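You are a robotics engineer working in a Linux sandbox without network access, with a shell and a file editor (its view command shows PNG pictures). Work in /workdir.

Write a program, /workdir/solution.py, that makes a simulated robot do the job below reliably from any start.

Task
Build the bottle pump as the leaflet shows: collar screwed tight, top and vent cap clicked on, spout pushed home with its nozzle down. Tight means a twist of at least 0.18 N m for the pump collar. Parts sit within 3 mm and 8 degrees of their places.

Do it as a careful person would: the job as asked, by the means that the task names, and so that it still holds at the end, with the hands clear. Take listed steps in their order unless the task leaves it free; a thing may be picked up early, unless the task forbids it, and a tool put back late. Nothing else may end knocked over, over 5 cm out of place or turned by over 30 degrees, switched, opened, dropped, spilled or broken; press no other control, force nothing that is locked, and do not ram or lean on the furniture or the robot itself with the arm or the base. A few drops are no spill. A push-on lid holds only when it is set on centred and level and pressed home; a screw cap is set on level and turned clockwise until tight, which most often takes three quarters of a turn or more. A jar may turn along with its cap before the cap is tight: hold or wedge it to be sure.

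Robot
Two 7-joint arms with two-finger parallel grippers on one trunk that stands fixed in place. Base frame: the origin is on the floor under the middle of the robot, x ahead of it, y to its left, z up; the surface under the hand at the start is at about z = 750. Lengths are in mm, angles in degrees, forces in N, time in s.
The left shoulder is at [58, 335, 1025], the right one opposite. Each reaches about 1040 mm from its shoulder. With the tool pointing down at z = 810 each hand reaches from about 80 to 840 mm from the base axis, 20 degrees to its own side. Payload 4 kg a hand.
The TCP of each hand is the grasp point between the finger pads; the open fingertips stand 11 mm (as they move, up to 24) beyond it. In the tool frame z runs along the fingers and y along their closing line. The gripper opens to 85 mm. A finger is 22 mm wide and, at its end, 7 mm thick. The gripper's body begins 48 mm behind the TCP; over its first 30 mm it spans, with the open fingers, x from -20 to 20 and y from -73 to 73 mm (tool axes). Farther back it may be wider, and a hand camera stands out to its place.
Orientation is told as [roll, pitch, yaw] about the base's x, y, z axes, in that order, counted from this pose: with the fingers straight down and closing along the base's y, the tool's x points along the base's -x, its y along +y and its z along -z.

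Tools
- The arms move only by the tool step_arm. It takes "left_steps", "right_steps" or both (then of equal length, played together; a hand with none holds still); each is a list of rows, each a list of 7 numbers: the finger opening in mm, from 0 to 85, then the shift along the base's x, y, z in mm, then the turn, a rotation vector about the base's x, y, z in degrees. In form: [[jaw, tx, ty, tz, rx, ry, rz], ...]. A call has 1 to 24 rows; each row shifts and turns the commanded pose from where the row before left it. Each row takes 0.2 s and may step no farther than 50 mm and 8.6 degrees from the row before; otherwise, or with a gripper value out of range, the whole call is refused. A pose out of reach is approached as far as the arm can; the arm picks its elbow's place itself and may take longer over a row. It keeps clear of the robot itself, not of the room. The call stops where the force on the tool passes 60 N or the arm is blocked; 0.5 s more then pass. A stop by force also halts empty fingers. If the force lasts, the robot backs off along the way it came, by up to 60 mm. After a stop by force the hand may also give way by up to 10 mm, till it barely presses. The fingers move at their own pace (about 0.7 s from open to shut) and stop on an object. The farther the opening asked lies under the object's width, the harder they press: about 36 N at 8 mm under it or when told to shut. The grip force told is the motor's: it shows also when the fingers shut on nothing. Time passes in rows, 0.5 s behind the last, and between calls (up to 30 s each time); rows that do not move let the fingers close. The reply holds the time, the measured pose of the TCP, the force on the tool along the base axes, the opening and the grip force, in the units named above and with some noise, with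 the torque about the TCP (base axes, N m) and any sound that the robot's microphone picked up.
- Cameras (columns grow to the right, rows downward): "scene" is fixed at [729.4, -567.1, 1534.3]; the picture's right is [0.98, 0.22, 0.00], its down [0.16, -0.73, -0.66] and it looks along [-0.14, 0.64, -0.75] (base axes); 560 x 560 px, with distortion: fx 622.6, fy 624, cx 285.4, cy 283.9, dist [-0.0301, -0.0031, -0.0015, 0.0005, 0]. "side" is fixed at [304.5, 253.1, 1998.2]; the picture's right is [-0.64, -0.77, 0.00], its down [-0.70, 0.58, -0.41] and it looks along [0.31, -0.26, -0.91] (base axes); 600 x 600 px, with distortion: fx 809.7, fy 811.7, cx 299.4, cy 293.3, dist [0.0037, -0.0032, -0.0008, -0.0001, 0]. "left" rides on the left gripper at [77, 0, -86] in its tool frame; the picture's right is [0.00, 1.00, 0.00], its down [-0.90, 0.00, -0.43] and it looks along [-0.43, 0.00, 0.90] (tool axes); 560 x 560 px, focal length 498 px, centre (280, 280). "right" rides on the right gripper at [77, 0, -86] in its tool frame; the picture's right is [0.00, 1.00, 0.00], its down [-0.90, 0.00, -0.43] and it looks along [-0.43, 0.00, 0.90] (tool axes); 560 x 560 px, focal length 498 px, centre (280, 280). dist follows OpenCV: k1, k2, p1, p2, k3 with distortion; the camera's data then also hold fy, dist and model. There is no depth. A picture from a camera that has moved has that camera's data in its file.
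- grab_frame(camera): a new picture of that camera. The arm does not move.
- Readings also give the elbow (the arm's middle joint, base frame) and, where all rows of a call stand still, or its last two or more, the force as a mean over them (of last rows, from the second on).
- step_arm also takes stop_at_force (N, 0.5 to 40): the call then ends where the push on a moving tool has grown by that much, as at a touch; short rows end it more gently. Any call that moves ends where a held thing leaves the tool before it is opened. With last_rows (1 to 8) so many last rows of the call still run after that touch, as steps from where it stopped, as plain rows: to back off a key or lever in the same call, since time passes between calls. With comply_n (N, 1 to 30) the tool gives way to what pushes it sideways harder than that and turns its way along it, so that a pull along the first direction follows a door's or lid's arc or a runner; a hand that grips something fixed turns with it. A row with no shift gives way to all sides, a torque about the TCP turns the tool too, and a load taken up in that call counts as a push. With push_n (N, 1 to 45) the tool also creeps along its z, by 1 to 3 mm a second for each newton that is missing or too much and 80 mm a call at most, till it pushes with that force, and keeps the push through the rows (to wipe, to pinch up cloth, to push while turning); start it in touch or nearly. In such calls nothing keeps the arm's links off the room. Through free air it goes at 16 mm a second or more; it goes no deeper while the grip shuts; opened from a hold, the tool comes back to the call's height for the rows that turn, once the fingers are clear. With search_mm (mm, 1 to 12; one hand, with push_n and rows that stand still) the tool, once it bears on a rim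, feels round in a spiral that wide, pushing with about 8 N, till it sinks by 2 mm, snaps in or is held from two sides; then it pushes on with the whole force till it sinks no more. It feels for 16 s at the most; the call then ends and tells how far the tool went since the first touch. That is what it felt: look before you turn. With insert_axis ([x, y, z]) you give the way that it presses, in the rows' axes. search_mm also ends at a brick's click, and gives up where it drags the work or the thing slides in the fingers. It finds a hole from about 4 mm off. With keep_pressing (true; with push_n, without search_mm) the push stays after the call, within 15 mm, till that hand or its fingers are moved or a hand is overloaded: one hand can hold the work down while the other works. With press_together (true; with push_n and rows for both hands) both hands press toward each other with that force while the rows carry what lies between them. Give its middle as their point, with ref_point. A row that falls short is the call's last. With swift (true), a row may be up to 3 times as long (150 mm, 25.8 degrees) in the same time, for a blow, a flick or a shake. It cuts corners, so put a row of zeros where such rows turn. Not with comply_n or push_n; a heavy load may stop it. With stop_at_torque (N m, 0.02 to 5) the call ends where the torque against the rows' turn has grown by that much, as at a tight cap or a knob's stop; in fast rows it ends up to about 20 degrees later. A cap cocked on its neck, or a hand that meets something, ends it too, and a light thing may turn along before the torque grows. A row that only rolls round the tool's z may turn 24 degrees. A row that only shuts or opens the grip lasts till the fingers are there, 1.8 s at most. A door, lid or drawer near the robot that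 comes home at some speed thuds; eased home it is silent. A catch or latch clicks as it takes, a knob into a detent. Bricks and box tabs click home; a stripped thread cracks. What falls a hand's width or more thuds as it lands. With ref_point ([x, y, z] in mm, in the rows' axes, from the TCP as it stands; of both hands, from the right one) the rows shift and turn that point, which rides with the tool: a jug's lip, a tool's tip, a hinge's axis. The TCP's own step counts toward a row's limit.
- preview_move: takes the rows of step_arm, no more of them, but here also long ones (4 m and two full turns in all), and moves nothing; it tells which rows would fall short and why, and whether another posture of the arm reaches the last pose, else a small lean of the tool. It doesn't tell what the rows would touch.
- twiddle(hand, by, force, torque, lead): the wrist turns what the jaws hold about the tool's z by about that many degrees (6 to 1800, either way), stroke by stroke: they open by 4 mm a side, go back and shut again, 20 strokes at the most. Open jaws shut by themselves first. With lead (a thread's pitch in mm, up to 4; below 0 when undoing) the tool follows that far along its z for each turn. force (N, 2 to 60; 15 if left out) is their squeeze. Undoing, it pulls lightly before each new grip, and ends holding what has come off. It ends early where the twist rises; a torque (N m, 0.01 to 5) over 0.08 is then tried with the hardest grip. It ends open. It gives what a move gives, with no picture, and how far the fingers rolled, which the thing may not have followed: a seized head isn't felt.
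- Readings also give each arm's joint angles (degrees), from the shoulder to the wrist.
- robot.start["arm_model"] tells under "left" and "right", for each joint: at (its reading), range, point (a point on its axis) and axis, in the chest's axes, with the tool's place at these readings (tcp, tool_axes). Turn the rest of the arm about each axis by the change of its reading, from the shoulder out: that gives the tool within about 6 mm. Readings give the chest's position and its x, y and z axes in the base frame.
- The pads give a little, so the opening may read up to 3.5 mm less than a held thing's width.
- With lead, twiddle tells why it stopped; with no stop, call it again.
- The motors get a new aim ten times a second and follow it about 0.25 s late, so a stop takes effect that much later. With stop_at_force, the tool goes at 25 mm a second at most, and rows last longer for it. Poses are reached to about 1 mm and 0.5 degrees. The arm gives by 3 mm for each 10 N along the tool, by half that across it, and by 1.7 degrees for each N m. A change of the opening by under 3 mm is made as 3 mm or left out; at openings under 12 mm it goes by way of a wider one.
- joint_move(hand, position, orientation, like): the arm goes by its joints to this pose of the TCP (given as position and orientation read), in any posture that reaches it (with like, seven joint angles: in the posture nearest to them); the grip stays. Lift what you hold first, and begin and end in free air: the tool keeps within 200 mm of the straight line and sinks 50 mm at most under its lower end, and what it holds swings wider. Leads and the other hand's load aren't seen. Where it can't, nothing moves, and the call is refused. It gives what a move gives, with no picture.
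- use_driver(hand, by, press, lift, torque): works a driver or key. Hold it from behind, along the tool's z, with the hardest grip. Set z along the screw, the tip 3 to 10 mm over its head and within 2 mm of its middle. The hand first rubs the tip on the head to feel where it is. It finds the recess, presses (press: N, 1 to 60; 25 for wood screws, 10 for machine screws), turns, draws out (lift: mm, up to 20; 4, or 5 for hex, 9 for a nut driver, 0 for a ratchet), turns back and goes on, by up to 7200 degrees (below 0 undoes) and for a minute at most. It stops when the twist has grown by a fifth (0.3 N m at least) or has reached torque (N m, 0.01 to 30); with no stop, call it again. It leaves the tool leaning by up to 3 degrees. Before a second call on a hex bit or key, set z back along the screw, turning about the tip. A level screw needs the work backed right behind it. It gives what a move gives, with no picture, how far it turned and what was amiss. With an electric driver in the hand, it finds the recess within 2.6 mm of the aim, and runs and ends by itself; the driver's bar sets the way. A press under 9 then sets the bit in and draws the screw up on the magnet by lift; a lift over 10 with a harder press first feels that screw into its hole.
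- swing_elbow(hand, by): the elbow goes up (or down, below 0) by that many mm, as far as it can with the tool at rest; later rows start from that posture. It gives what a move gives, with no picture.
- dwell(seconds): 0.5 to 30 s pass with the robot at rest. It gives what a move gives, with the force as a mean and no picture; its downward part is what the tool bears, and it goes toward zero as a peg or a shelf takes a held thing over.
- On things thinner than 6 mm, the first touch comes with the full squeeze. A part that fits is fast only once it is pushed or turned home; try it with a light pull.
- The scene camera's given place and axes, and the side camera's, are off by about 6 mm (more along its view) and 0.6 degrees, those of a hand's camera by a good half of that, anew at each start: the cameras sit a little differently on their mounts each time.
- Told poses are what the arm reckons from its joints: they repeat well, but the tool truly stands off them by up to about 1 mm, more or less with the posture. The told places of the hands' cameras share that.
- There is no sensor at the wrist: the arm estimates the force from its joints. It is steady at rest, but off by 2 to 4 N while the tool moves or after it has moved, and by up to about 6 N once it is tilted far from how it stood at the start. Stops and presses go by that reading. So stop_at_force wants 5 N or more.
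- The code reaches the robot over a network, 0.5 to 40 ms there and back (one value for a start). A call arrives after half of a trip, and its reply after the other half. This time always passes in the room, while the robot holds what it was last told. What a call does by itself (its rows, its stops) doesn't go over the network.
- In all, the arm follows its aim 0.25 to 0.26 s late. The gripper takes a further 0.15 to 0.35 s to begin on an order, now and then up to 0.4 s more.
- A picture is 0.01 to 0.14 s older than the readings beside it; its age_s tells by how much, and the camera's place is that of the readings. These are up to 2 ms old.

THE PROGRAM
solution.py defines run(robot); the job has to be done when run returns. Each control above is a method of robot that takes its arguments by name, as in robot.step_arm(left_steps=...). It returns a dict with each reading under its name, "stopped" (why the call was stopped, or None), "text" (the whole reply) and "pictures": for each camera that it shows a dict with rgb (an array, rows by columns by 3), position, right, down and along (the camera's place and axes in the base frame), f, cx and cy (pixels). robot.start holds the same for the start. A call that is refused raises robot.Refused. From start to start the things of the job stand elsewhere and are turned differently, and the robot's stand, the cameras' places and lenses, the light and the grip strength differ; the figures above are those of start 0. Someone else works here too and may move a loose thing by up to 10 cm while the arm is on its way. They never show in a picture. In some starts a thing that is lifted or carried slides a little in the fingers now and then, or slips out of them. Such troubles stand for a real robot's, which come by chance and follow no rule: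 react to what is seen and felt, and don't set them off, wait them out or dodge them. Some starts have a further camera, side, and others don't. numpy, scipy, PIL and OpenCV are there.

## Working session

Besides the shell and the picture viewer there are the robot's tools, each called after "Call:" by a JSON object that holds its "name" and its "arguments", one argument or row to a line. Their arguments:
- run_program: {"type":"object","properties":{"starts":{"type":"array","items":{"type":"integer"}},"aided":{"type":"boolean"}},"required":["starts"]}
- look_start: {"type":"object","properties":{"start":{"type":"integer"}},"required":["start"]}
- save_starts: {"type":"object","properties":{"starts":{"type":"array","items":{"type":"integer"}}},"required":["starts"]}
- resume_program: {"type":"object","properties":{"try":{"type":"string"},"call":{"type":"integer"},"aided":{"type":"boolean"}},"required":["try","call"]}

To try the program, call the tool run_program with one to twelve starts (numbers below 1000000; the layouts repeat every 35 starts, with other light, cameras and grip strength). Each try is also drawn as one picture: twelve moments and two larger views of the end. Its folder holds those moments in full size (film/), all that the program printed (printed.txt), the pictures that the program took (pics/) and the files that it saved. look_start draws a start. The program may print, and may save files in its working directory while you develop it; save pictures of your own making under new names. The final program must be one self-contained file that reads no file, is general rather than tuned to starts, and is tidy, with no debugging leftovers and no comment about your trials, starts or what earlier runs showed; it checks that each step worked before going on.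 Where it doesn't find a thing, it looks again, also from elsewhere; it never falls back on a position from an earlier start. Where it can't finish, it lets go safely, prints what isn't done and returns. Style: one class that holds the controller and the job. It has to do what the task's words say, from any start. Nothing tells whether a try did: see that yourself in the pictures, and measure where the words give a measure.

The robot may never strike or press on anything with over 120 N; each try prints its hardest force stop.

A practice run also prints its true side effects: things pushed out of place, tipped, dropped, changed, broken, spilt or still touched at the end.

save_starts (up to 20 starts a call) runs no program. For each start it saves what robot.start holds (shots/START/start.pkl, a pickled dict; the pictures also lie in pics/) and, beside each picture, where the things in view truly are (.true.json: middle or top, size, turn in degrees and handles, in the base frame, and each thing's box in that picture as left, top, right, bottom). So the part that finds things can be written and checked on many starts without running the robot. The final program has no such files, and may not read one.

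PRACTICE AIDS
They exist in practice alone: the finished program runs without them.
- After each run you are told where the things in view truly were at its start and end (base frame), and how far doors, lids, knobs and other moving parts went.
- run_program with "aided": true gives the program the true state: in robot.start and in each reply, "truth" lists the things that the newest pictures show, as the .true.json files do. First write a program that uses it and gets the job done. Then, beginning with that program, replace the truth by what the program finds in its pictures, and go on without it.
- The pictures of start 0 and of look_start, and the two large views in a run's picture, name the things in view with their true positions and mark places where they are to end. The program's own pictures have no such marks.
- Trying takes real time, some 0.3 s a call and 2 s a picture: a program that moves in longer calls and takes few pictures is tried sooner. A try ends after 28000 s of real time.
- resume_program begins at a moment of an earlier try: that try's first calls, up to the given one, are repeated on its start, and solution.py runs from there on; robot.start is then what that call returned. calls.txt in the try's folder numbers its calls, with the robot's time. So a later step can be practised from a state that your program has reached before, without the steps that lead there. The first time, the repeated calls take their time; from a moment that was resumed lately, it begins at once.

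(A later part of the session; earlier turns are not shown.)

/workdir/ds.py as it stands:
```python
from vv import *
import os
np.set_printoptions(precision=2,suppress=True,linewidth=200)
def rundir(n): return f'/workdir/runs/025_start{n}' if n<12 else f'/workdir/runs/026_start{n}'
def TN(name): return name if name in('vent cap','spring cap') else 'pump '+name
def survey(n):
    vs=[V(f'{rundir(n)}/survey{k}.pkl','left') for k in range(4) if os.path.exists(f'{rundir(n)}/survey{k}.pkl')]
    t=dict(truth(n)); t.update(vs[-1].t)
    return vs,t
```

```bash
cd /workdir; cat src/d_find.py
```

```text
# ------------------------------------------------------------ finding things

TINTS = {"grey": (-0.05, 0.01), "wood": (0.05, -0.28), "orange": (0.53, -0.67), "green": (-0.68, -0.44), "blue": (-0.41, 0.49)}


def colour_map(view, colour):
    """From 0 to 1: how well each pixel suits a colour. "open" marks what the fingers leave in sight."""
    if colour not in view.maps:
        level = np.log(view.image + 8)
        tint = level[..., ::2] - level[..., 1:2]
        few, plain = tint[::8, ::8].reshape(-1, 1, 2), np.array([TINTS["grey"], TINTS["wood"]])
        cast = np.zeros(2)
        for _ in range(3):
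            nearest = np.argmin(((few - cast - plain) ** 2).sum(2), 1)
            cast = np.median(few[:, 0] - plain[nearest], axis=0)
        odds = {name: np.exp(-((tint - np.float32(cast + t)) ** 2).sum(2) / 0.04) + 1e-20 for name, t in TINTS.items()}
        total = sum(odds.values())
        maps = {name: odd / total for name, odd in odds.items()}
        light = level[..., 2] - np.median(level[..., 2])
        maps["white"] = maps["grey"] * np.clip(light / 0.45, 0, 1)
        maps["dark"] = maps["grey"] * np.clip(-light / 0.55, 0, 1)
        size = int(1.6 * view.f / max(view.camera[2, 3] - TABLE - 40, 60)) * 2 + 3
        disc = cv2.getStructuringElement(cv2.MORPH_ELLIPSE, (size, size))
        thin = cv2.morphologyEx(level[..., 2], cv2.MORPH_CLOSE, disc) - cv2.morphologyEx(level[..., 2], cv2.MORPH_OPEN, disc)
        maps["wire"] = (maps["grey"] + maps["wood"]) * np.clip((thin - np.median(thin)) / 0.25, 0, 1)
        maps["open"] = np.ones(light.shape, np.float32)
        for solid in view.blockers[0][0]:
            corners = project(view, apply(view.tool, solid_points(solid, 999)))
            cv2.fillConvexPoly(maps["open"], cv2.convexHull(corners.astype(np.int32)), 0)
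        maps["open"] = cv2.erode(maps["open"], np.ones((25, 25)))
        view.maps.update(maps)
    return view.maps[colour]


def colour_layer(views, grid, colour, height):
    """A colour map merged from several views on a level grid."""
    total, count = 0, 0
    for view in views:
        K = np.array([[view.f, 0, view.centre[0]], [0, view.f, view.centre[1]], [0, 0, 1]])
        H = K @ inverse(view.camera)[:3] @ [[grid.cell, 0, grid.low[0]], [0, grid.cell, grid.low[1]], [0, 0, height], [0, 0, 1]]
        values, seen = (cv2.warpPerspective(colour_map(view, key), H, grid.size, flags=cv2.INTER_LINEAR | cv2.WARP_INVERSE_MAP)
                        for key in (colour, "open"))
        seen *= H[2, 0] * np.arange(grid.size[0]) + H[2, 1] * np.arange(grid.size[1])[:, None] + H[2, 2] > 0
        total, count = total + values * seen, count + seen
    return total / np.maximum(count, 0.5)


def make_grid(low, high, cell):
    return Record(low=np.array(low, float), cell=cell, size=tuple(int(n) for n in (np.array(high) - low) / cell + 1))


def cells_of(grid, points):
    """Row and column indices of the points, held within the grid."""
    cells = np.clip(np.round((points[:, :2] - grid.low) / grid.cell).astype(int), 0, np.array(grid.size) - 1)
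    return cells[:, 1], cells[:, 0]


def colour_kernels(points, colours, cell):
    """Seen from above: each colour, its mean height, and a kernel that weighs its patches against their surroundings."""
    reach = (int(np.abs(points[:, :2]).max() / cell) + 6) * cell
    grid = make_grid((-reach, -reach), (reach + 0.1, reach + 0.1), cell)
    order = np.argsort(points[:, 2])
    uppermost = np.full(grid.size, -1)
    uppermost[cells_of(grid, points[order])] = order
    for colour in np.unique(colours):
        patch = (uppermost >= 0) & (colours[uppermost] == colour)
        if patch.sum() > 3:
            distance = cv2.distanceTransform(np.uint8(~patch), cv2.DIST_L2, 3)
            halo = (distance > 1.5) & (distance < 4.5)
            yield colour, points[uppermost[patch], 2].mean(), np.float32(patch / patch.sum() - halo / halo.sum())


def colour_matches(views, grid, cloud, attitudes, taken, peaks, floor=TABLE + 2):
    """(score, pose) pairs, best first, for coloured points resting on the floor in one of the attitudes.

    Nothing is looked for where there are taken points.
    """
    blocked = np.zeros(grid.size[::-1], np.uint8)
    blocked[cells_of(grid, taken)] = 1
    free = cv2.dilate(blocked, np.ones((3, 3))) == 0
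    layer = lru_cache(None)(lambda colour, height: colour_layer(views, grid, colour, height))
    found = []
    for R in attitudes:
        points = cloud[0] @ R.T
        foot = np.r_[points[:, :2].mean(0), points[:, 2].min() - floor]
        score = free * np.mean([cv2.filter2D(layer(colour, 5 * round(height / 5)), -1, kernel, borderType=cv2.BORDER_CONSTANT)
                                for colour, height, kernel in colour_kernels(points - foot, cloud[1], grid.cell)], axis=0)
        for _ in range(peaks):
            _, best, _, at = cv2.minMaxLoc(score)
            found.append((best, pose(np.r_[grid.low + grid.cell * np.array(at), 0] - foot, R)))
            cv2.circle(score, at, int(12 / grid.cell), -1, -1)
    return sorted(found, key=lambda pair: -pair[0])


def cloud_of(places, gap=2.0):
    """Surface points of the things at their places."""
    return np.vstack([np.zeros((0, 3))] + [apply(T, surface(name, gap)[0]) for name, T in places.items()])


def middle(name):
    points = surface(name)[0]
    return (points.min(0) + points.max(0)) / 2


def refine(views, name, T, slack=4.0):
    """The pose near T that suits the edges best, and how well they bear it out."""
    shape, shifts = SHAPES[name], lattice(slack / 4, X * slack, Y * slack)
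    phases = range(0, 360, 45) if name == "spring" else [0]
    T, _ = max((best_shift(views, shape, T @ pose(R=turn(Z * phase)), shifts) for phase in phases), key=lambda pair: pair[1])
    return fit(views, shape, T, [3, 3, 3, 4, 4, 6], pivot=middle(name), reaches=(5, 4, 3, 2, 2))


def find_furniture(views):
    """The places of the tray and of the leaflet, as far as the views show them."""
    grid, places = make_grid(*WORKSPACE, 5), {}
    score, T = colour_matches(views, grid, surface("tray", 4.5), [turn(Z * yaw) for yaw in range(0, 180, 2)], cloud_of({}), 1)[0]
    if score > 0.4:
        T, _ = fit(views, SHAPES["tray"][1:5], T, [4, 4, 2, 0, 0, 1], reaches=(6, 4, 3))
        ends = [best_shift(views, SHAPES["tray"][5:], T @ pose(R=turn(Z * yaw)), lattice(1, X * 5, Y * 5)) for yaw in (0, 180)]
        places["tray"] = max(ends, key=lambda pair: pair[1])[0]
    strips = lattice(4, X * 208, Y * 18)
    colours = np.where(strips[:, 1] > 0, "grey", "wood")
    near_tray = np.vstack([cloud_of(places, 4.5) + shift for shift in lattice(20, X * 20, Y * 20)])
    score, T = colour_matches(views, grid, (strips, colours), [turn(Z * yaw) for yaw in range(-130, -49, 2)], near_tray, 1)[0]
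    if score > 0.25:
        places["leaflet"] = fit(views, SHAPES["leaflet"], T, [4, 4, 1, 0, 0, 1], reaches=(6, 4, 3))[0]
    return places


def attitudes(name, fallen):
    """The ways in which a part may rest: standing, or else fallen over."""
    round_about = [turn(Z * yaw) for yaw in range(0, 360, 10)]
    if name == "spout":
        return [R @ turn(X * roll) for R in round_about for roll in (0, 60, 95, 120, -60, -95, -120)]
    if fallen:
        return [turn(X * 180)] + [R @ turn(Y * 90) for R in round_about[::2]]
    return round_about if name == "body" else [np.eye(3)]


def find_part(views, grid, name, ways, others, floor=TABLE + 2):
    """The likeliest (merit, pose) of a part that rests on the grid in one of these ways, away from the others."""
    taken = cloud_of({key: T for key, T in others.items() if key not in ("tray", name)})
    matches = colour_matches(views, grid, surface(name), ways, taken, 4, floor)
    results = []
    for score, T in matches[:4]:
        if score > 0.5 * matches[0][0] or not results:
            T, support = refine(views, name, T)
            results.append((np.sqrt(max(score, 0)) * support ** 2, T))
    return max(results, key=lambda pair: pair[0])


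def find_again(views, name, T, others):
    """(merit, pose) of a part that is expected to rest as at T."""
    points = apply(T, surface(name)[0])
    grid = make_grid(points.min(0)[:2] - 25, points.max(0)[:2] + 25, 2)
    return find_part(views, grid, name, [T[:3, :3]], others, points[:, 2].min())


# ------------------------------------------------------------------ planning

WRIST, REACH = 310, 720
HAND_BOXES = [box(low, high, "dark") for low, high in (((-20, -45, -80), (20, 45, -48)), ((-45, -45, -310), (45, 45, -80)),
                                                       ((58, -22, -108), (96, 22, -68)), ((0, -45, -190), (96, 45, -140)),
                                                       ((-70, -35, -140), (0, 35, -110)))]


def part(width, tips, seat=(0, 0, 0), press=6, clicks=False, slack=1.5):
    """width: between the pads; tips: of the fingers above its foot; seat: of its foot on the body, met within slack."""
    return Record(width=width, tips=tips, seat=np.array(seat, float), press=press, clicks=clicks, slack=slack)


PARTS = {
    "body": part(50, 74),
    "top": part(52, 4, (0, 0, 133.4), press=20, clicks=True, slack=2.5),
    "collar": part(58, 5, (0, 0, 90)),
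    "bellows": part(42, 25, (0, 0, 84)),
    "valve": part(14, 22, (0, 0, 78)),
    "vent cap": part(16, 3, PEG, press=15, clicks=True),
    "spout": part(12, 0),
    "spring cap": part(30, 7.5, (0, 0, 112)),
    "spring": part(28.4, 26, (0, 0, 78)),
}
SCREWED, PITCH = 81, 3
PLUG = 25


@lru_cache(None)
def hand_points(opening):
    return np.vstack([solid_points(solid, 15) for solid in finger_shape(opening) + HAND_BOXES])


def clearance(tool, opening, points):
    """The least gap between the hand and the points or the table."""
    q = apply(inverse(tool), points)
    gaps = [np.linalg.norm(np.maximum(np.maximum(b.low - q, q - b.high), 0), axis=1).min(initial=99)
            for b in finger_shape(opening) + HAND_BOXES]
    return min(*gaps, apply(tool, hand_points(opening))[:, 2].min() - TABLE)


def grip_pose(tips, R, width):
    """The tool's pose with the middle of the fingertips at a point."""
    return pose(tips - R[:, 2] * fingertip(width), R)


def camera_pose(target, R, distance):
    """The tool's pose with its camera facing a point."""
    return pose(target - R @ (np.array([77, 0, -86]) + distance * np.array([-0.43, 0, 0.903])), R)


def standing_grasps(name, T):
    """(cost, tool pose) of grasps from above, along the part's axis or leaning from it."""
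    spec, axis = PARTS[name], T[:3, 2]
    for lean in (0, 8, -8, 16, -16, 24, -24, 32, 40):
        for extra in (0, 4):
            height = max(spec.tips, 2.5 + 11 * abs(np.sin(np.radians(lean)))) + extra
            for yaw in range(0, 360, 15):
                R = swing(Z, axis) @ tool_axes(yaw, lean)
                yield abs(lean) / 8 + (lean < 0) / 2 + extra / 2, grip_pose(T[:3, 3] + axis * height, R, spec.width)


def spout_grasps(T):
    """Grasps across the tube; those with the camera over the nozzle end can put it in directly."""
    along = T[:3, 0]
    level = swing(unit(along * [1, 1, 0]), along)
    for flip in (0, 180):
        for lean in (0, -10, 10, -20, 20, -30, 30):
            for roll in (0, 8, -8, 16, -16, 28, -28):
                R = level @ tool_axes(bearing(along) + 180 + flip, lean, roll)
                for x in (58, 50, 68):
                    for depth in (7, 4, 1):
                        cost = flip / 20 + 6 * (lean > 0) + abs(lean) / 8 + abs(roll) / 10 + abs(x - 58) / 10 + (7 - depth) / 3
                        yield cost, grip_pose(apply(T, (x, 0, 0)) + R[:, 2] * depth, R, PARTS["spout"].width)


def between(start, goal, pace=40.0, long_way=False):
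    """Poses along the straight line; the tool swings to its new direction while it twists about it."""
    A, B = start[:3, :3], goal[:3, :3]
    tilt = turn_of(swing(A[:, 2], B[:, 2]))
    twist = turn_of((turn(tilt) @ A).T @ B)[2]
    twist -= long_way * 360 * np.sign(twist)
    shift = goal[:3, 3] - start[:3, 3]
    n = int(max(np.linalg.norm(shift) / pace, (np.linalg.norm(tilt) + abs(twist)) / min(8.0, pace))) + 1
    return [pose(start[:3, 3] + shift * k, turn(tilt * k) @ A @ turn(Z * twist * k)) for k in np.linspace(0, 1, n + 1)]


def steps_through(poses, pace=40.0):
    """(shift, turn) steps that lead through the poses."""
    fine = poses[:1] + [T for a, b in zip(poses, poses[1:]) if not np.allclose(a, b) for T in between(a, b, pace)[1:]]
    return [(b[:3, 3] - a[:3, 3], turn_of(b[:3, :3] @ a[:3, :3].T)) for a, b in zip(fine, fine[1:])]


def arched(poses, carried, obstacles, margin=18):
    """The poses raised, in one arch, till the carried points pass over the obstacles."""
    grid = make_grid(*WORKSPACE, 6)
    heights = np.full(grid.size[::-1], TABLE, np.float32)
    np.maximum.at(heights, cells_of(grid, obstacles), obstacles[:, 2])
    heights = cv2.dilate(heights, np.ones((7, 7)))
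    clouds = [apply(T, carried) for T in poses]
    lifts = np.array([max((heights[cells_of(grid, c)] + margin - c[:, 2]).max(), 0) for c in clouds])
    for _ in range(len(lifts) ** 2):
        lifts[1:-1] = np.maximum(lifts[1:-1], (lifts[:-2] + lifts[2:]) / 2)
    return [shifted(T, Z * lift) for T, lift in zip(poses, lifts)]
```

```bash
cd /workdir; sed -n 1,340p src/e_ctrl.py
```

```text
# ------------------------------------------------------------ controller, job

HANDS = ("left", "right")
SIDE = {"left": 1, "right": -1}
OTHER = {"left": "right", "right": "left"}
TOWARD_RIGHT, TOWARD_LEFT = -95, 85
FOUND = 0.12


class PumpBuilder:
    """A step that goes wrong raises RuntimeError; persist() then takes stock and tries it again."""

    def __init__(self, robot):
        self.robot = robot
        self.state = robot.start
        self.shoulder = {hand: np.array(robot.start["arm_model"][hand]["point"][1]) + robot.start["chest position"]
                         for hand in HANDS}
        self.opening = {hand: 85.0 for hand in HANDS}
        self.mount = {hand: pose() for hand in HANDS}
        self.places = {}        # things on the table, in the base frame
        self.fitted = {}        # parts on the pump, in the body's frame
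        self.load = None        # the part being carried: its hand, name and pose in the tool's frame
        self.steadying = False  # whether the right hand holds the pump
        self.heard = ""
        self.survey_views = []

    # ---- readings and plain moves

    def call(self, control, **arguments):
        reply = getattr(self.robot, control)(**arguments)
        self.state = {**self.state, "heard": "", **reply}
        self.heard += str(self.state["heard"])
        return reply.get("stopped")

    def tool(self, hand):
        R = Rotation.from_euler("xyz", self.state[hand + "_orientation"], degrees=True).as_matrix()
        return pose(self.state[hand + "_position"], R @ DOWN)

    def width(self, hand):
        return self.state[hand + "_gripper_width"]

    def force(self, hand):
        return np.array(self.state[hand + "_wrist_force"])

    def play(self, hand, steps, **options):
        """Runs (shift, turn) steps; returns why they were stopped, or None."""
        rows = [[float(v) for v in (self.opening[hand], *shift, *rotation)] for shift, rotation in steps]
        stopped = None
        while rows and not stopped:
            stopped, rows = self.call("step_arm", **{hand + "_steps": rows[:24]}, **options), rows[24:]
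        if self.load and self.width(self.load.hand) < PARTS[self.load.name].width - 4.5:
            lost, self.load = self.load, None
            self.places[lost.name] = self.tool(lost.hand) @ lost.pose
            raise RuntimeError(f"the {lost.name} has left the fingers")
        return stopped

    def rest(self, hand, rows=1):
        self.play(hand, [(np.zeros(3), np.zeros(3))] * rows)

    def jaws(self, hand, opening):
        self.opening[hand] = float(np.clip(opening, 0, 85))
        self.rest(hand)

    def glide(self, hand, goal, pace=40.0, **options):
        return self.play(hand, steps_through([self.tool(hand), goal], pace), **options)

    def nudge(self, hand, shift, pace=40.0, **options):
        n = int(np.linalg.norm(shift) / pace) + 1
        return self.play(hand, [(np.asarray(shift, float) / n, np.zeros(3))] * n, **options)

    def settle(self, hand, goal, within=0.4):
        for _ in range(4):
            miss = inverse(self.tool(hand)) @ goal
            if np.linalg.norm(miss[:3, 3]) < within and np.linalg.norm(turn_of(miss[:3, :3])) < 0.5:
                break
            self.glide(hand, goal)

    def can_play(self, hand, steps):
        """Asks the robot whether the arm can follow the steps."""
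        size = len(steps) // 24 + 1
        rows = []
        for k in range(0, len(steps), size):
            R = np.eye(3)
            for _, rotation in steps[k:k + size]:
                R = turn(rotation) @ R
            rows.append([float(v) for v in (self.opening[hand], *sum(s for s, _ in steps[k:k + size]), *turn_of(R))])
        return not rows or "fall short" not in self.robot.preview_move(**{hand + "_steps": rows})["text"]

    # ---- moves among the things

    def things(self):
        return {**self.places, **{name: self.places["body"] @ T for name, T in self.fitted.items() if "body" in self.places}}

    def route(self, hand, *goals):
        """Steps over everything to the first goal, if the arm can follow them and go on to the other goals."""
        carried, start = hand_points(self.opening[hand]), self.tool(hand)
        if self.load and self.load.hand == hand:
            carried = np.vstack([carried, apply(self.load.pose, surface(self.load.name, 6)[0])])
        obstacles = cloud_of(self.things(), 4.0)
        for long_way in (False, True):
            steps = steps_through([start, *arched(between(start, goals[0], 30, long_way), carried, obstacles), goals[0]])
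            if self.can_play(hand, steps + steps_through(list(goals))):
                return steps
        return None

    def travel(self, hand, goal):
        steps = self.route(hand, goal)
        if steps is None:
            raise RuntimeError(f"the {hand} arm cannot reach {goal[:3, 3].round()}")
        stopped = self.play(hand, steps)
        if stopped:
            raise RuntimeError(f"the {hand} arm was stopped on its way: {stopped}")

    def park(self, hand):
        goal = pose((350, 380 * SIDE[hand], 1000), tool_axes(180))
        if np.linalg.norm(self.tool(hand)[:3, 3] - goal[:3, 3]) > 10:
            self.opening[hand] = 85.0
            self.travel(hand, goal)

    def make_room(self, hand):
        """Takes the other arm out of the way."""
        if hand == "right":
            self.unsteady()
        if not self.steadying:
            self.park(OTHER[hand])

    def strain(self, hand, T):
        """How awkward a tool pose is for the arm; infinite if it is out of reach, there or a little higher."""
        arm = T[:3, 3] - WRIST * T[:3, 2] - self.shoulder[hand]
        easy = swing(-Z, T[:3, 2]) @ tool_axes(bearing(T[:3, 3] - self.shoulder[hand]) + 180)
        twist = abs(turn_of(easy.T @ T[:3, :3])[2])
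        return (twist / 100) ** 2 if max(np.linalg.norm(arm), np.linalg.norm(arm + 110 * Z)) < REACH and twist < 150 else np.inf

    def choose(self, options, opening, wanted=5.0, least=0.8):
        """The (cost, hand, tool pose) option that best combines a low cost, an easy posture and room for the hand."""
        rated = [(cost + self.strain(hand, T), hand, T) for cost, hand, T in options]
        points, best = cloud_of(self.things(), 3.0), []
        for cost, hand, T in sorted(rated, key=lambda option: option[0]):
            if cost >= (best[4][0] if len(best) >= 5 else np.inf):
                break
            gap = clearance(T, opening, points[np.abs(points - T[:3, 3]).max(1) < 230])
            if gap > least:
                best = sorted(best + [(cost + 1.2 * max(wanted - gap, 0), hand, T, gap)], key=lambda option: option[0])
        for cost, hand, T, gap in best[:5]:
            self.make_room(hand)
            if self.route(hand, T @ pose(-50 * Z), T) is not None:
                note("choose", hand, "cost %.1f gap %.1f yaw %.0f tilt %.0f" % (cost, gap, bearing(-T[:3, 0]), angle(T[:3, 2], -Z)))
                return hand, T
        return None, None

    # ---- looking

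    def look(self, hand):
        self.rest(hand)
        self.call("grab_frame", camera=hand)
        return make_view(self.state["pictures"][hand], self.mount[hand], self.tool(hand), self.width(hand))

    def view_from_above(self, hand, x, y, height, ahead=0.0):
        """Looks down from over (x, y), or from nearer if that is out of reach, at a point that far ahead of it."""
        for back in range(0, 500, 40):
            eye = np.array([x, y, TABLE + height]) - back * unit((np.array([x, y, 0]) - self.shoulder[hand]) * [1, 1, 0])
            sight = np.array([x + ahead, y, TABLE]) - eye
            goal = camera_pose(eye, swing(-Z, sight) @ tool_axes(180 - 90 * SIDE[hand], 25.5), 0)
            if np.linalg.norm(goal[:3, 3] - WRIST * goal[:3, 2] - self.shoulder[hand]) < REACH:
                break
        self.opening[hand] = 85.0
        self.travel(hand, goal)
        return self.look(hand)

    def survey(self):
        """Looks over the table and notes the furniture and the parts."""
        self.make_room("left")
        self.survey_views = [self.view_from_above("left", 620, y, 450, ahead)
                             for y, ahead in ((420, -20), (290, 70), (160, -20), (30, 70), (-100, 0))]
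        self.places.update(find_furniture(self.survey_views))
        for name in PARTS:
            merit, T = find_part(self.survey_views, make_grid(*WORKSPACE, 2.5), name, attitudes(name, False), self.places)
            note("survey", name, merit, T=T)
            if merit > FOUND:
                self.places[name] = T
        if "body" not in self.places:
            self.search("body")

    def search(self, name):
        """Finds a part again: around its last place, then all over the table and from both sides."""
        last = self.places.pop(name, None)
        rounds = [("left", [(x, y, 430) for x in (400, 680) for y in (420, 220, 20)][k:k + 3]) for k in (3, 0)]
        rounds += [("right", [(x, y, 430) for y in (20, -180, -380)]) for x in (680, 400)]
        if last is not None:
            x, y = apply(last, middle(name))[:2]
            rounds.insert(0, ("left" if y > -60 else "right", [(x, y + 50, 380), (x, y - 50, 380)]))
        for hand, stations in rounds:
            self.unsteady()
            self.make_room(hand)
            views = [self.view_from_above(hand, *station) for station in stations]
            spots = np.array(stations)[:, :2]
            grid = make_grid(spots.min(0) - 260, spots.max(0) + 260, 2.5)
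            merit, T = find_part(views, grid, name, attitudes(name, False), self.things())
            note("search", name, merit, T=T)
            if merit > FOUND:
                self.places[name] = T
                return
        raise RuntimeError(f"the {name} is nowhere to be seen")

    def pump_shape(self):
        shape = list(SHAPES["body"])
        for name, T in self.fitted.items():
            shape += [Record(**{**vars(solid), "frame": T @ solid.frame}) for solid in SHAPES[name] if name != "spring"]
        return shape

    def locate_pump(self, view, blockers=()):
        shape = self.pump_shape()
        T, _ = best_shift([view], shape, self.places["body"], lattice(0.8, X * 6, Y * 6), blockers=blockers)
        T, support = fit([view], shape, T, [3, 3, 0, 0, 0, 4], blockers=blockers)
        note("pump", "body", support, T=T)
        if support < 0.35:
            raise RuntimeError("the pump is not where it stood")
        self.places["body"] = T

    def locate_load(self, view):
        """Finds how the part sits in the fingers."""
        name, axes = self.load.name, view.tool[:3, :3]
        T, _ = best_shift([view], SHAPES[name], view.tool @ self.load.pose, lattice(0.5, axes[:, 0] * 2.5, axes[:, 1] * 1.5))
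        tips = apply(inverse(T), apply(view.tool, Z * fingertip(PARTS[name].width)))
        T, support = fit([view], SHAPES[name], T, [2, 1, 0.5, 1.5, 2, 1.5], axes, tips)
        note("load", name, support, (inverse(view.tool) @ T - self.load.pose)[:3, 3].round(1), T=T)
        self.load.pose = inverse(view.tool) @ T

    def calibrate(self, hand):
        """Learns how the hand's camera sits from four views of the body."""
        self.make_room(hand)
        self.opening[hand] = 85.0
        body, views = self.places["body"], []
        for yaw, lean, distance in ((90, 0, 190), (180, 25, 260), (240, -25, 200), (270, 0, 190)):
            R = tool_axes(bearing(body[:3, 3] - self.shoulder[hand]) + yaw, lean)
            self.travel(hand, camera_pose(body[:3, 3] + Z * 80, R, distance))
            views.append(self.look(hand))
        mount, body, support = fit_mount(views, SHAPES["body"], body)
        note("mount", "body", support, mount[:3, 3].round(1), turn_of(mount[:3, :3]).round(2), T=body)
        if support < 0.45:
            raise RuntimeError("the body did not stand still for the camera")
        self.mount[hand], self.places["body"] = self.mount[hand] @ mount, body
        if hand == "left":
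            for view in self.survey_views:
                view.camera = view.camera @ mount
            self.places.update(find_furniture(self.survey_views))
            for name in set(PARTS) & set(self.places) - {"body"}:
                self.places[name] = refine(self.survey_views, name, self.places[name], 8)[0]

    # ---- picking and laying down

    def plan_grasp(self, name, hands, target):
        T = self.places[name]
        grasps = spout_grasps(T) if name == "spout" else standing_grasps(name, T)
        toll = 8 if name in ("spout", "vent cap") else 0.5
        options = [(cost + toll * (hand == "right"), hand, G) for cost, G in grasps for hand in hands]
        if target is not None:
            options = [(cost + self.strain(hand, target @ inverse(T) @ G), hand, G) for cost, hand, G in options]
        hand, goal = self.choose(options, PARTS[name].width + 11)
        if hand is None:
            self.search(name)
            raise RuntimeError(f"there is no way to take hold of the {name}")
        return hand, goal

    def settled(self, name, T, views):
        """The pose of a part that stands flat on the table or in the tray, made exactly so."""
        floor = TABLE
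        if "tray" in self.places and contains(SHAPES["tray"][0], apply(inverse(self.places["tray"]), T[:3, 3]) * [1, 1, 0] + Z):
            floor += TRAY_FLOOR
        if name == "spout" or angle(T[:3, 2], Z) > 2.5 or abs(T[2, 3] - floor) > (8 if name == "body" else 2):
            return T
        centre = apply(T, middle(name) * Z)
        sight = unit(centre - views[-1].camera[:3, 3])
        centre += sight * (floor + middle(name)[2] - centre[2]) / sight[2]
        return pose(centre - middle(name) * Z, swing(T[:3, 2], Z) @ T[:3, :3])

    def inspect(self, hand, name, goal):
        """Two close looks on the way to a grasp; tells whether the part is still there."""
        rise = (apply(self.places[name], surface(name)[0])[:, 2].max() - goal[2, 3] + 36) / -goal[2, 2]
        aside = 50 * np.sign((self.shoulder[hand] - goal[:3, 3]) @ goal[:3, 1])
        self.opening[hand], views = 85.0, []
        for offset in ((0, aside, -rise - 55), (0, 0, -rise)):
            self.travel(hand, goal @ pose(offset))
            views.append(self.look(hand))
            merit, T = find_again(views[-1:], name, self.places[name], self.places if name == "body" else self.things())
            note("inspect", name, merit, T=T)
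            if merit < FOUND:
                return False
            moved = np.linalg.norm(apply(T, middle(name)) - apply(self.places[name], middle(name)))
            self.places[name] = T
        T, support = refine(views, name, T, 1.5)
        self.places[name] = self.settled(name, T, views)
        note("both", name, support, T=self.places[name])
        return moved < 6

    def pick(self, name, target=None):
        """Takes a part with the hand that suits it, and that can bring it to the target pose if there is one."""
        if self.load:
            return self.load.hand
        for _ in range(4):
            if name not in self.places:
                self.search(name)
            hand, goal = self.plan_grasp(name, HANDS, target)
            if self.inspect(hand, name, goal):
                break
            self.search(name)
        else:
            raise RuntimeError(f"the {name} does not stay where it is seen")
        hand, goal = self.plan_grasp(name, [hand], target)
        spec, T = PARTS[name], self.places[name]
        over = goal @ pose(-Z * (apply(T, surface(name)[0])[:, 2].max() - goal[2, 3] + 30) / -goal[2, 2])
        self.opening[hand] = spec.width + 11
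        self.travel(hand, over)
        self.settle(hand, over, 0.7)
        self.glide(hand, goal, 5, stop_at_force=8)
        short = (goal[:3, 3] - self.tool(hand)[:3, 3]) @ goal[:3, 2]
        if short < 2.5:
            self.jaws(hand, spec.width - 8)
        note("grip", name, self.width(hand), self.state[hand + "_gripper_force"], "short %.1f" % short)
        if short >= 2.5 or abs(self.width(hand) - spec.width) > 3:
            self.let_go(hand)
            raise RuntimeError(f"the fingers missed the {name}")
        self.load = Record(hand=hand, name=name, pose=inverse(self.tool(hand)) @ T)
        self.load.pose[1, 3] -= apply(self.load.pose, apply(inverse(T), apply(goal, Z * fingertip(spec.width))))[1]
        del self.places[name]
        return hand

    def let_go(self, hand, back=45):
        self.load = None
        self.jaws(hand, self.width(hand) + 11)
        self.nudge(hand, -self.tool(hand)[:3, 2] * back)

    def free_spots(self, centres, radius):
        """Those of the centres that have that much free table around them, else the freest."""
        points = cloud_of(self.things(), 4.0)[:, :2]
        rooms = [np.linalg.norm(points - centre, axis=1).min(initial=radius) for centre in centres]
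        return [centre for centre, room in zip(centres, rooms) if room >= max(rooms)]

    def lay_down(self, spots, ways):
        """Sets the carried part on the table at one of the spots, in one of the (cost, attitude) ways."""
```

```bash
cd /workdir; sed -n 341,700p src/e_ctrl.py; cat src/z_run.py; cat dv.py vv.py util.py; ls runs | tail -5
```

```text
        hand, name, held = self.load.hand, self.load.name, self.load.pose
        options = []
        for cost, R in ways:
            points = surface(name)[0] @ R.T
            centre = np.zeros(2) if name == "body" else points[:, :2].mean(0)
            options += [(cost, hand, pose(np.r_[spot - centre, TABLE - points[:, 2].min()], R) @ inverse(held)) for spot in spots]
        _, goal = self.choose(options, PARTS[name].width + 11, least=0)
        if goal is None:
            raise RuntimeError(f"there is no place to set the {name} down")
        self.travel(hand, shifted(goal, Z * 20))
        self.nudge(hand, -Z * 28, 3, stop_at_force=6)
        T = self.tool(hand) @ held
        note("laid", name, (self.tool(hand) - goal)[2, 3].round(1))
        self.places[name] = shifted(T, Z * (TABLE - apply(T, surface(name)[0])[:, 2].min()))
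        if name == "body":
            self.places[name] = pose(np.r_[T[:2, 3], TABLE], turn(Z * bearing(T[:3, 0])))
        self.let_go(hand)

    def lay_near_pump(self):
        """Puts the carried part where the left hand can take it in comfort."""
        name, R = self.load.name, (self.tool(self.load.hand) @ self.load.pose)[:3, :3]
        spots = self.free_spots([np.array([x, y]) for y in (150, 200, 250, -130) for x in (400, 350, 300)], 85)[:3]
        if name == "spout":
            R = swing(R[:, 0], X) @ R
            ways = [(abs(yaw + 135) / 45, turn(Z * yaw) @ R) for yaw in (-180, -135, -90, -45, 0, 45, 135)]
        else:
            ways = [(0, turn(Z * yaw) @ swing(R[:, 2], Z) @ R) for yaw in range(0, 360, 30)]
        self.lay_down(spots, ways)

    # ---- the steadying hand

    def steady(self, end):
        """The right hand holds the body by its outlet (end 1) or by the shelf opposite (end -1)."""
        if self.steadying:
            return
        body = self.places["body"]
        out = body[:3, 0] * end
        goal = grip_pose(body[:3, 3] + out * 33 + Z * (55 if end > 0 else 50), tool_axes(bearing(out), 70), 18)
        self.opening["right"] = 45.0
        self.travel("right", shifted(goal, out * 50))
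        self.steadying = True
        self.glide("right", goal, 5, stop_at_force=8)
        self.jaws("right", 0)
        note("steady", self.width("right"), self.state["right_joint angles"])
        if not 13 < self.width("right") < 23:
            self.unsteady()
            raise RuntimeError("the right hand missed the pump")

    def unsteady(self):
        if self.steadying:
            self.jaws("right", 45)
            self.steadying = False
            self.nudge("right", -self.tool("right")[:3, 2] * 60)
            self.park("right")

    # ---- the steps of the job

    def stand_body(self, heading):
        """Stands the body on the free table between the arms, its outlet toward the heading."""
        self.pick("body", pose((400, 0, TABLE), turn(Z * heading)))
        spots = self.free_spots([np.array([x, y]) for y in (0, -30, 30) for x in (400, 380, 360, 340)], 75)
        self.lay_down(spots[:1], [(0, turn(Z * heading))])

    def over_seat(self, rise):
        """The tool pose, near the present one, that holds the carried part upright this far over its seat."""
        R, held = self.tool(self.load.hand)[:3, :3], self.load.pose
        R = swing(R @ held[:3, 2], Z) @ R
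        return pose(apply(self.places["body"], PARTS[self.load.name].seat) + Z * rise - R @ held[:3, 3], R)

    def fetch(self, name):
        """Takes a part so that it can go onto the pump; returns the hand and its pose with the part in place."""
        for _ in range(3):
            hand = self.pick(name)
            body, held = self.places["body"], self.load.pose
            if name == "spout":
                homes = [body @ OUTLET @ pose(-PLUG * X, turn(X * roll)) @ inverse(held) for roll in range(0, 360, 5)]
                options = [(angle(T[:3, 2], -Z) / 5, hand, T) for T in homes if held[0, 0] > 0]
            else:
                seats = [body @ pose(PARTS[name].seat, turn(Z * yaw)) @ inverse(held) for yaw in range(0, 360, 10)]
                options = [((name == "vent cap") * angle(T[:3, 0], body[:3, 0]) / 20, hand, T) for T in seats]
            if hand == "left" or name not in ("spout", "vent cap"):
                _, goal = self.choose(options, PARTS[name].width + 8, wanted=3)
                if goal is not None:
                    return hand, goal
            self.lay_near_pump()
        raise RuntimeError(f"the {name} cannot be held the right way")

    def aim(self, hand):
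        """Looks at the carried part and at the pump beside it."""
        view = self.look(hand)
        self.locate_load(view)
        self.locate_pump(view, [(SHAPES[self.load.name], view.tool @ self.load.pose)])

    def put_on(self, name):
        """Lowers a round part onto its seat until it bears."""
        spec = PARTS[name]
        hand, goal = self.fetch(name)
        top = cloud_of({key: T for key, T in self.things().items() if key == "body" or key in self.fitted})[:, 2].max()
        rise = top - TABLE - spec.seat[2] + 6
        aside = -unit(goal[:3, 0] * [1, 1, 0]) * (24 + 0.6 * spec.width) - (self.places["body"][:3, :3] @ spec.seat) * [1, 1, 0]
        lookout = shifted(goal, aside + Z * (rise + 18))
        for attempt in range(7):
            self.travel(hand, lookout)
            self.aim(hand)
            if name == "vent cap" and not self.steadying:
                self.steady(1)
                self.aim(hand)
            offset = turn(Z * 137 * attempt) @ X * 0.4 * np.sqrt(attempt)
            self.glide(hand, shifted(self.over_seat(rise + 12), offset))
            if name == "vent cap":
                rise = 12
            self.settle(hand, shifted(self.over_seat(rise), offset))
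            self.heard = ""
            self.nudge(hand, -Z * (rise + 4 + spec.press / 2), 3, stop_at_force=spec.press)
            gap = (self.tool(hand) @ self.load.pose)[2, 3] - TABLE - spec.seat[2]
            note("down", name, "gap %.1f" % gap, self.heard, self.force(hand))
            if gap < spec.slack and (not spec.clicks or self.heard):
                break
            self.nudge(hand, Z * (rise - gap))
        else:
            raise RuntimeError(f"the {name} does not go down onto its seat")
        seated = inverse(self.places["body"]) @ self.tool(hand) @ self.load.pose
        self.fitted[name] = pose(spec.seat, turn(Z * bearing(seated[:3, 0])))
        self.let_go(hand, 55)
        self.check_seat(hand, name)

    def check_seat(self, hand, name):
        self.jaws(hand, 85)
        view, seat = self.look(hand), self.fitted[name]
        self.locate_pump(view)
        body = self.places["body"]
        others = [(SHAPES[key], body @ T) for key, T in {**self.fitted, "body": pose()}.items() if key != name]
        T, _ = best_shift([view], SHAPES[name], body @ seat, lattice(0.7, X * 2, Y * 2, Z * 8), blockers=others)
        T, support = fit([view], SHAPES[name], T, [2, 2, 2, 3, 3, 5], pivot=middle(name), blockers=others)
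        note("seat", name, support, (inverse(body @ seat) @ T)[:3, 3].round(1), round(angle(T[:3, 2], Z)), T=T)

    def twists(self):
        """The twist about the pump's axis that the two hands feel, as a mean."""
        self.rest("left", 5)
        felt = [self.state[hand + "_moment"][2] + np.cross(self.tool(hand)[:3, 3] - self.places["body"][:3, 3], self.force(hand))[2] / 1000
                for hand in HANDS]
        return np.array(felt)

    def screw_collar(self):
        """Turns the collar down stroke by stroke until both hands feel that it is tight."""
        spec, hand = PARTS["collar"], "left"
        self.make_room(hand)
        self.opening[hand] = 85.0
        first = bearing(self.places["body"][:3, 0]) + 205

        def grip(height, yaw):
            return grip_pose(self.places["body"][:3, 3] + Z * (height + 6), tool_axes(yaw), spec.width)

        self.travel(hand, grip(165, first))
        self.locate_pump(self.look(hand))
        self.steady(-1)
        self.locate_pump(self.look(hand))
        self.opening[hand] = spec.width + 11
        for stroke in range(18):
            height = self.fitted["collar"][2, 3]
            self.glide(hand, grip(height, first), **({} if stroke else {"stop_at_force": 10}))
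            self.settle(hand, grip(height, first))
            slack = self.twists()
            self.jaws(hand, spec.width - 8)
            if abs(self.width(hand) - spec.width) > 3:
                self.let_go(hand, 70)
                raise RuntimeError("the fingers missed the collar")
            turned = 0
            while turned < 115:
                sink = -Z * PITCH * 5 / 360 * (height > SCREWED)
                stopped = self.play(hand, [(sink, -Z * 5)] * round((120 - turned) / 5), stop_at_torque=0.6)
                if stopped:
                    self.play(hand, [(np.zeros(3), -Z * 2)] * 3)
                felt = (self.twists() - slack) * [1, -1]
                turned = (first - bearing(-self.tool(hand)[:3, 0]) + 30) % 360 - 30
                note("stroke", stroke, round(turned), bool(stopped), felt.round(2), "h %.1f" % height, truth="collar")
                if felt.min() > 0.25 and felt.mean() > 0.35 and height < SCREWED + 4:
                    self.fitted["collar"][2, 3] = SCREWED
                    self.let_go(hand, 85)
                    return
            self.fitted["collar"][2, 3] = max(height - PITCH * turned / 360, SCREWED)
            self.jaws(hand, spec.width + 11)
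        self.nudge(hand, Z * 85)
        raise RuntimeError("the collar does not get tight")

    def outlet(self):
        return self.places["body"] @ OUTLET

    def plug_in_spout(self):
        """Slides the spout most of the way into the outlet, whichever way its nozzle points."""
        hand, home = self.fetch("spout")

        def holding(depth):
            held, mouth = self.load.pose, self.outlet()
            R = swing(home[:3, :3] @ held[:3, 0], mouth[:3, 0]) @ home[:3, :3]
            return pose(apply(mouth, -depth * X) - R @ held[:3, 3], R)

        self.travel(hand, holding(-30))
        self.aim(hand)
        self.steady(-1)
        for attempt in range(7):
            self.glide(hand, holding(-12))
            self.aim(hand)
            mouth = self.outlet()
            offset = mouth[:3, :3] @ turn(X * 137 * attempt) @ Z * 0.8 * np.sqrt(attempt)
            self.settle(hand, shifted(holding(-4), offset))
            self.nudge(hand, -mouth[:3, 0] * 22, 3, stop_at_force=12)
            T = inverse(mouth) @ self.tool(hand) @ self.load.pose
            note("plug", T[:3, 3].round(1), self.force(hand))
            if T[0, 3] < -14:
                self.fitted["spout"] = OUTLET @ pose(T[0, 3] * X, swing(T[:3, 0], X) @ T[:3, :3])
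                self.load = None
                self.jaws(hand, 30)
                return
        raise RuntimeError("the spout does not enter the outlet")

    def on_spout(self, roll):
        """The left hand's pose across the plugged-in spout, rolled about it."""
        T = self.outlet() @ pose((self.fitted["spout"][0, 3] - OUTLET[0, 3] + 58) * X, turn(X * roll))
        return T @ grip_pose(-7 * Z, tool_axes(180), PARTS["spout"].width)

    def check_spout(self):
        """Looks at the spout in the outlet; returns its depth and the turn of its nozzle from straight down."""
        self.opening["left"] = 50.0
        self.glide("left", shifted(self.on_spout(0), Z * 25))
        view = self.look("left")
        spout = self.fitted.pop("spout")
        self.locate_pump(view, [(SHAPES["spout"], self.places["body"] @ spout)])
        body, pump = self.places["body"], [(self.pump_shape(), self.places["body"])]
        shifts = lattice(0.7, body[:3, 0] * 7, body[:3, 1], Z * 2)
        T, _ = max((best_shift([view], SHAPES["spout"], body @ spout @ pose(R=turn(X * roll)), shifts, blockers=pump)
                    for roll in range(-30, 31, 6)), key=lambda pair: pair[1])
        T, support = fit([view], SHAPES["spout"], T, [3, 0.5, 0.5, 6, 2, 1.5], body[:3, :3], (20, 0, 0), blockers=pump)
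        T = inverse(self.outlet()) @ T
        roll = turn_of(swing(T[:3, 0], X) @ T[:3, :3])[0]
        note("spout", "spout", support, T[:3, 3].round(1), "roll %.1f" % roll, T=self.outlet() @ T)
        self.fitted["spout"] = OUTLET @ pose(T[0, 3] * X, turn(X * roll))
        return -T[0, 3], roll

    def push_spout_home(self):
        """Rolls the nozzle down, pushes the spout home and tries it with a light pull."""
        hand, fast = "left", False
        for _ in range(8):
            depth, roll = self.check_spout()
            if fast and abs(roll) < 5 and depth > PLUG - 2:
                return
            stroke = np.clip(roll, -70, 70)
            start = np.clip(stroke, -35, 35)
            self.opening[hand] = 26.0
            self.glide(hand, shifted(self.on_spout(start), -self.on_spout(start)[:3, 2] * 20))
            self.glide(hand, self.on_spout(start), 10)
            self.jaws(hand, 3)
            axis = self.outlet()[:3, 0]
            if abs(stroke) > 2:
                self.play(hand, steps_through([self.on_spout(start - stroke * k) for k in np.linspace(0, 1, 12)]))
                self.fitted["spout"] = self.fitted["spout"] @ pose(R=turn(-X * stroke))
            if abs(roll) < 6:
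                self.rest(hand, 3)
                idle = self.force("right") @ axis
                self.nudge(hand, -axis * 35, 3, stop_at_force=18)
                note("push", (inverse(self.outlet()) @ self.tool(hand))[:3, 3].round(1), self.force(hand) @ axis, self.force("right") @ axis - idle)
                self.settle(hand, shifted(self.on_spout(start - stroke), -axis * (PLUG - depth - 6)))
                self.rest(hand, 3)
                fast = self.force("right") @ axis - idle > 2
                note("pull", (inverse(self.outlet()) @ self.tool(hand))[:3, 3].round(1), self.force(hand) @ axis, self.force("right") @ axis - idle)
                self.nudge(hand, -axis * 35, 3, stop_at_force=15)
                self.settle(hand, shifted(self.on_spout(start - stroke), -axis * (PLUG - depth)))
                self.fitted["spout"][0, 3] = OUTLET[0, 3] - PLUG
            self.jaws(hand, 26)
            self.nudge(hand, -self.tool(hand)[:3, 2] * 20)
        raise RuntimeError("the spout does not hold with its nozzle down")

    # ---- the whole job

    def persist(self, step, *arguments):
        for attempts_left in range(5, -1, -1):
            try:
                return step(*arguments)
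            except (RuntimeError, self.robot.Refused) as trouble:
                note("TROUBLE", trouble, picture=True)
                if not attempts_left:
                    raise

    def build(self):
        steps = [("survey the table", self.survey),
                 ("stand the body between the arms", self.stand_body, TOWARD_RIGHT),
                 ("set up the left camera", self.calibrate, "left"),
                 ("set up the right camera", self.calibrate, "right"),
                 ("click the vent cap on", self.put_on, "vent cap"),
                 ("let go of the pump", self.unsteady),
                 ("turn the body round", self.stand_body, TOWARD_LEFT),
                 ("put the valve in", self.put_on, "valve"),
                 ("put the spring in", self.put_on, "spring"),
                 ("put the spring cap on", self.put_on, "spring cap"),
                 ("put the bellows on", self.put_on, "bellows"),
                 ("put the collar on", self.put_on, "collar"),
                 ("screw the collar tight", self.screw_collar),
                 ("click the top on", self.put_on, "top"),
                 ("plug the spout in", self.plug_in_spout),
                 ("push the spout home, nozzle down", self.push_spout_home)]
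        for k, (title, *step) in enumerate(steps):
            try:
                note("STEP", title)
                self.persist(*step)
            except (RuntimeError, self.robot.Refused) as trouble:
                print(f"Stopped because {trouble}. Not done: {'; '.join(s[0] for s in steps[k:])}.")
                break
        else:
            print("The pump is built.")
        self.withdraw()

    def withdraw(self):
        """Sets down whatever is still held and takes both hands away."""
        for action in (lambda: self.load and self.lay_near_pump(), self.unsteady, lambda: self.park("left"), lambda: self.park("right")):
            try:
                action()
            except (RuntimeError, self.robot.Refused) as trouble:
                print(f"While withdrawing: {trouble}.")


def run(robot):
    PumpBuilder(robot).build()
from ds import *
def D(run,start,k):
    d=pk(glob.glob(f'/workdir/runs/*{run}_start{start}')[0]+f'/p{k:03d}.pkl'); p=d['p']; p['rgb']=cv2.imdecode(p['rgb'],1); h=d['hand']
    v=make_view(p,d['mount'][h],toolpose(d['l'],h),d['l'][h+'_gripper_width']); v.rgb=p['rgb']; v.l=d['l']; v.t=d['tr']; v.places=d['places']; v.fitted=d['fitted']; v.load=d['load']; v.hand=h
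    return v
def pumpshape(fitted):
    shape=list(SHAPES['body'])
    for name,T in fitted.items(): shape+=[Record(**{**vars(s),'frame':T@s.frame}) for s in SHAPES[name] if name!='spring']
    return shape
def full(v,size=560,pump=True):
    it=[]
    if pump and 'body' in v.places: it.append((pumpshape(v.fitted),v.places['body']))
    if v.load: it.append((SHAPES[v.load['name']],v.tool@v.load['pose']))
    try: return overlay(v,it,size/560,560,(280,280),7)
    except Exception: return cv2.resize(br(v.rgb),(size,size))
import pickle,glob
from util import *
exec(''.join(open(f).read() for f in sorted(glob.glob('/workdir/src/[abcd]_*.py'))))
def toolpose(l,h): return pose(l[h+'_position'],Rotation.from_euler('xyz',l[h+'_orientation'],degrees=True).as_matrix()@DOWN)
def V(path,h,mount=np.eye(4)):
    p,l,t=pk(path); v=make_view(p,mount,toolpose(l,h),l[h+'_gripper_width']); v.rgb=p['rgb']; v.l=l; v.t=t; return v
def overlay(v,items,zoom=3,size=None,centre=None,pixels=4):
    pts=[project(v,apply(T,visible_edges(v,sh,T,pixels,blockers=(b[0] if b else ()))[0])) for sh,T,*b in items]
    a=np.vstack(pts)
    c=(a.min(0)+a.max(0))/2 if centre is None else np.array(centre,float)
    if size is None: size=int((a.max(0)-a.min(0)).max()+20); zoom=zoom/size if zoom>20 else zoom
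    o=c-size/2
    M=np.array([[zoom,0,-o[0]*zoom],[0,zoom,-o[1]*zoom]])
    src=v.rgb if hasattr(v,'rgb') else np.clip(v.image,0,255).astype(np.uint8)
    im=br(cv2.warpAffine(src,M,(int(size*zoom),)*2,flags=cv2.INTER_CUBIC)).copy()
    for k,p in enumerate(pts):
        for q in p: cv2.circle(im,tuple(np.round((q-o)*zoom*16).astype(int)),14,[(255,0,0),(255,255,0),(0,255,255),(255,0,255)][k%4],-1,cv2.LINE_AA,4)
    return im
def calib(views,shape,T,extra=(),mount0=pose(),rng=(8,5,3,2,2)):
    """joint fit: mount(6)+object pose(4)+per view shifts"""
    told=[v.camera.copy() for v in views]
    M=mount0.copy()
    for r in rng:
        for v,c in zip(views,told): v.camera=c@M
        groups=[]
        for k,v in enumerate(views):
            def place(p,v=v,k=k,T=T):
                d=pose(p[:3],turn(p[3:6]))
                return v.camera@inverse(d)@inverse(v.camera)@pose(T[:3,3]+p[6:9]+p[10+3*k:13+3*k],turn(Z*p[9])@T[:3,:3])
            groups.append((v,shape,place,None))
        p,s=adjust(groups,[3,3,3,.4,.4,.4,3,3,3,3]+[.3]*(3*len(views)),(r,))
        M=M@pose(p[:3],turn(p[3:6])); T=pose(T[:3,3]+p[6:9],turn(Z*p[9])@T[:3,:3])
    for v,c in zip(views,told): v.camera=c@M
    return M,T,p[10:].reshape(-1,3),s
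def circles(views,Ts,shape,cands,frame=pose(),reach=3):
    for r,z in cands:
        r0,z0=r,z
        for it in range(3):
            A=[];b=[];w=[]
            for v,T in zip(views,Ts):
                th=np.linspace(0,2*np.pi,72,endpoint=False)
                f=lambda r,z,th: apply(T@frame,np.c_[r*np.cos(th),r*np.sin(th),np.full(len(th),z)])
                W=f(r,z,th); uv=project(v,W); n=unit(project(v,f(r,z,th+.01))-uv)[:,::-1]*[1,-1]
                k=~hidden(f(r0,z0,th),v.camera[:3,3],[(shape,T)]+v.blockers)&in_frame(v,uv)
                if not k.any(): continue
                g,s=nearest_edges(v,uv[k],n[k],reach if it==0 else 2)
                A.append(np.c_[((project(v,f(r+.1,z,th))-uv)*n).sum(1),((project(v,f(r,z+.1,th))-uv)*n).sum(1)][k]*10); b.append(g); w.append(s)
            if not A: break
            A=np.vstack(A);b=np.concatenate(b);w=np.concatenate(w); d=np.zeros(2)
            for sc in (2,1,.7):
                ww=w/(1+((b-A@d)/sc)**2)**2; d=np.linalg.solve(A.T*ww@A+np.eye(2),A.T*ww@b)
            r+=d[0]; z+=d[1]
        print(f'  ({r0},{z0}) -> ({r:.2f},{z:.2f}) n={len(b)} sup={np.mean(w*np.exp(-.5*(b-A@d)**2)):.2f}')
import pickle, json, glob, numpy as np, cv2
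from PIL import Image
def load(n): return pickle.load(open(f'/workdir/shots/{n}/start.pkl','rb'))
def truth(n):
    d={}
    for f in glob.glob(f'/workdir/shots/{n}/pics/*.true.json'):
        for t in json.load(open(f))['things']: d[t['name']]=t
    return d
def mont(ims,cols,path):
    h=max(i.shape[0] for i in ims); w=max(i.shape[1] for i in ims)
    rows=(len(ims)+cols-1)//cols
    M=np.zeros((rows*h,cols*w,3),np.uint8)
    for k,i in enumerate(ims):
        M[k//cols*h:k//cols*h+i.shape[0],k%cols*w:k%cols*w+i.shape[1]]=i
    Image.fromarray(M).save(path)
def pk(path): return pickle.load(open(path,'rb'))
def br(im,g=None):
    g=g or 235/np.percentile(im,99.5)
    return np.clip(im*g,0,255).astype(np.uint8)
def proj(p,P):
    d=np.array(P,float)-p['position']; z=d@p['along']
    return np.stack([p['cx']+p['f']*(d@p['right'])/z, p['cy']+p['f']*(d@p['down'])/z],-1)
def projd(p,P):
    d=np.array(P,float)-p['position']; z=d@p['along']
    a=(d@p['right'])/z; b=(d@p['down'])/z
    if 'dist' in p:
        k1,k2,p1,p2,k3=p['dist']; r=a*a+b*b; k=1+k1*r+k2*r*r+k3*r**3
        a,b=a*k+2*p1*a*b+p2*(r+2*a*a), b*k+p1*(r+2*b*b)+2*p2*a*b
    return np.stack([p['cx']+p['f']*a, p['cy']+p.get('fy',p['f'])*b],-1)
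def ortho(p,o,ex,ez,xr,zr,s=8,grid=5):
    xs=np.arange(xr[0],xr[1],1/s); zs=np.arange(zr[1],zr[0],-1/s)
    A,B=np.meshgrid(xs,zs)
    P=np.array(o,float)+A[...,None]*np.array(ex)+B[...,None]*np.array(ez)
    uv=proj(p,P).astype(np.float32)
    im=cv2.remap(br(p['rgb']),uv[...,0],uv[...,1],cv2.INTER_CUBIC).copy()
    for x in range(int(xr[0]),int(xr[1])):
        u=int((x-xr[0])*s); cv2.line(im,(u,0),(u,12 if x%5==0 else 5),(255,0,0),1)
        if x%10==0: cv2.putText(im,str(x),(u-8,26),0,0.45,(255,0,0),1)
    for z in range(int(zr[0]),int(zr[1])):
        v=int((zr[1]-z)*s); cv2.line(im,(0,v),(12 if z%5==0 else 5,v),(255,0,0),1)
        if z%10==0: cv2.putText(im,str(z),(14,v+4),0,0.45,(255,0,0),1)
    return im
026_start22
026_start23
027_start1
028_start1
029_start1
```

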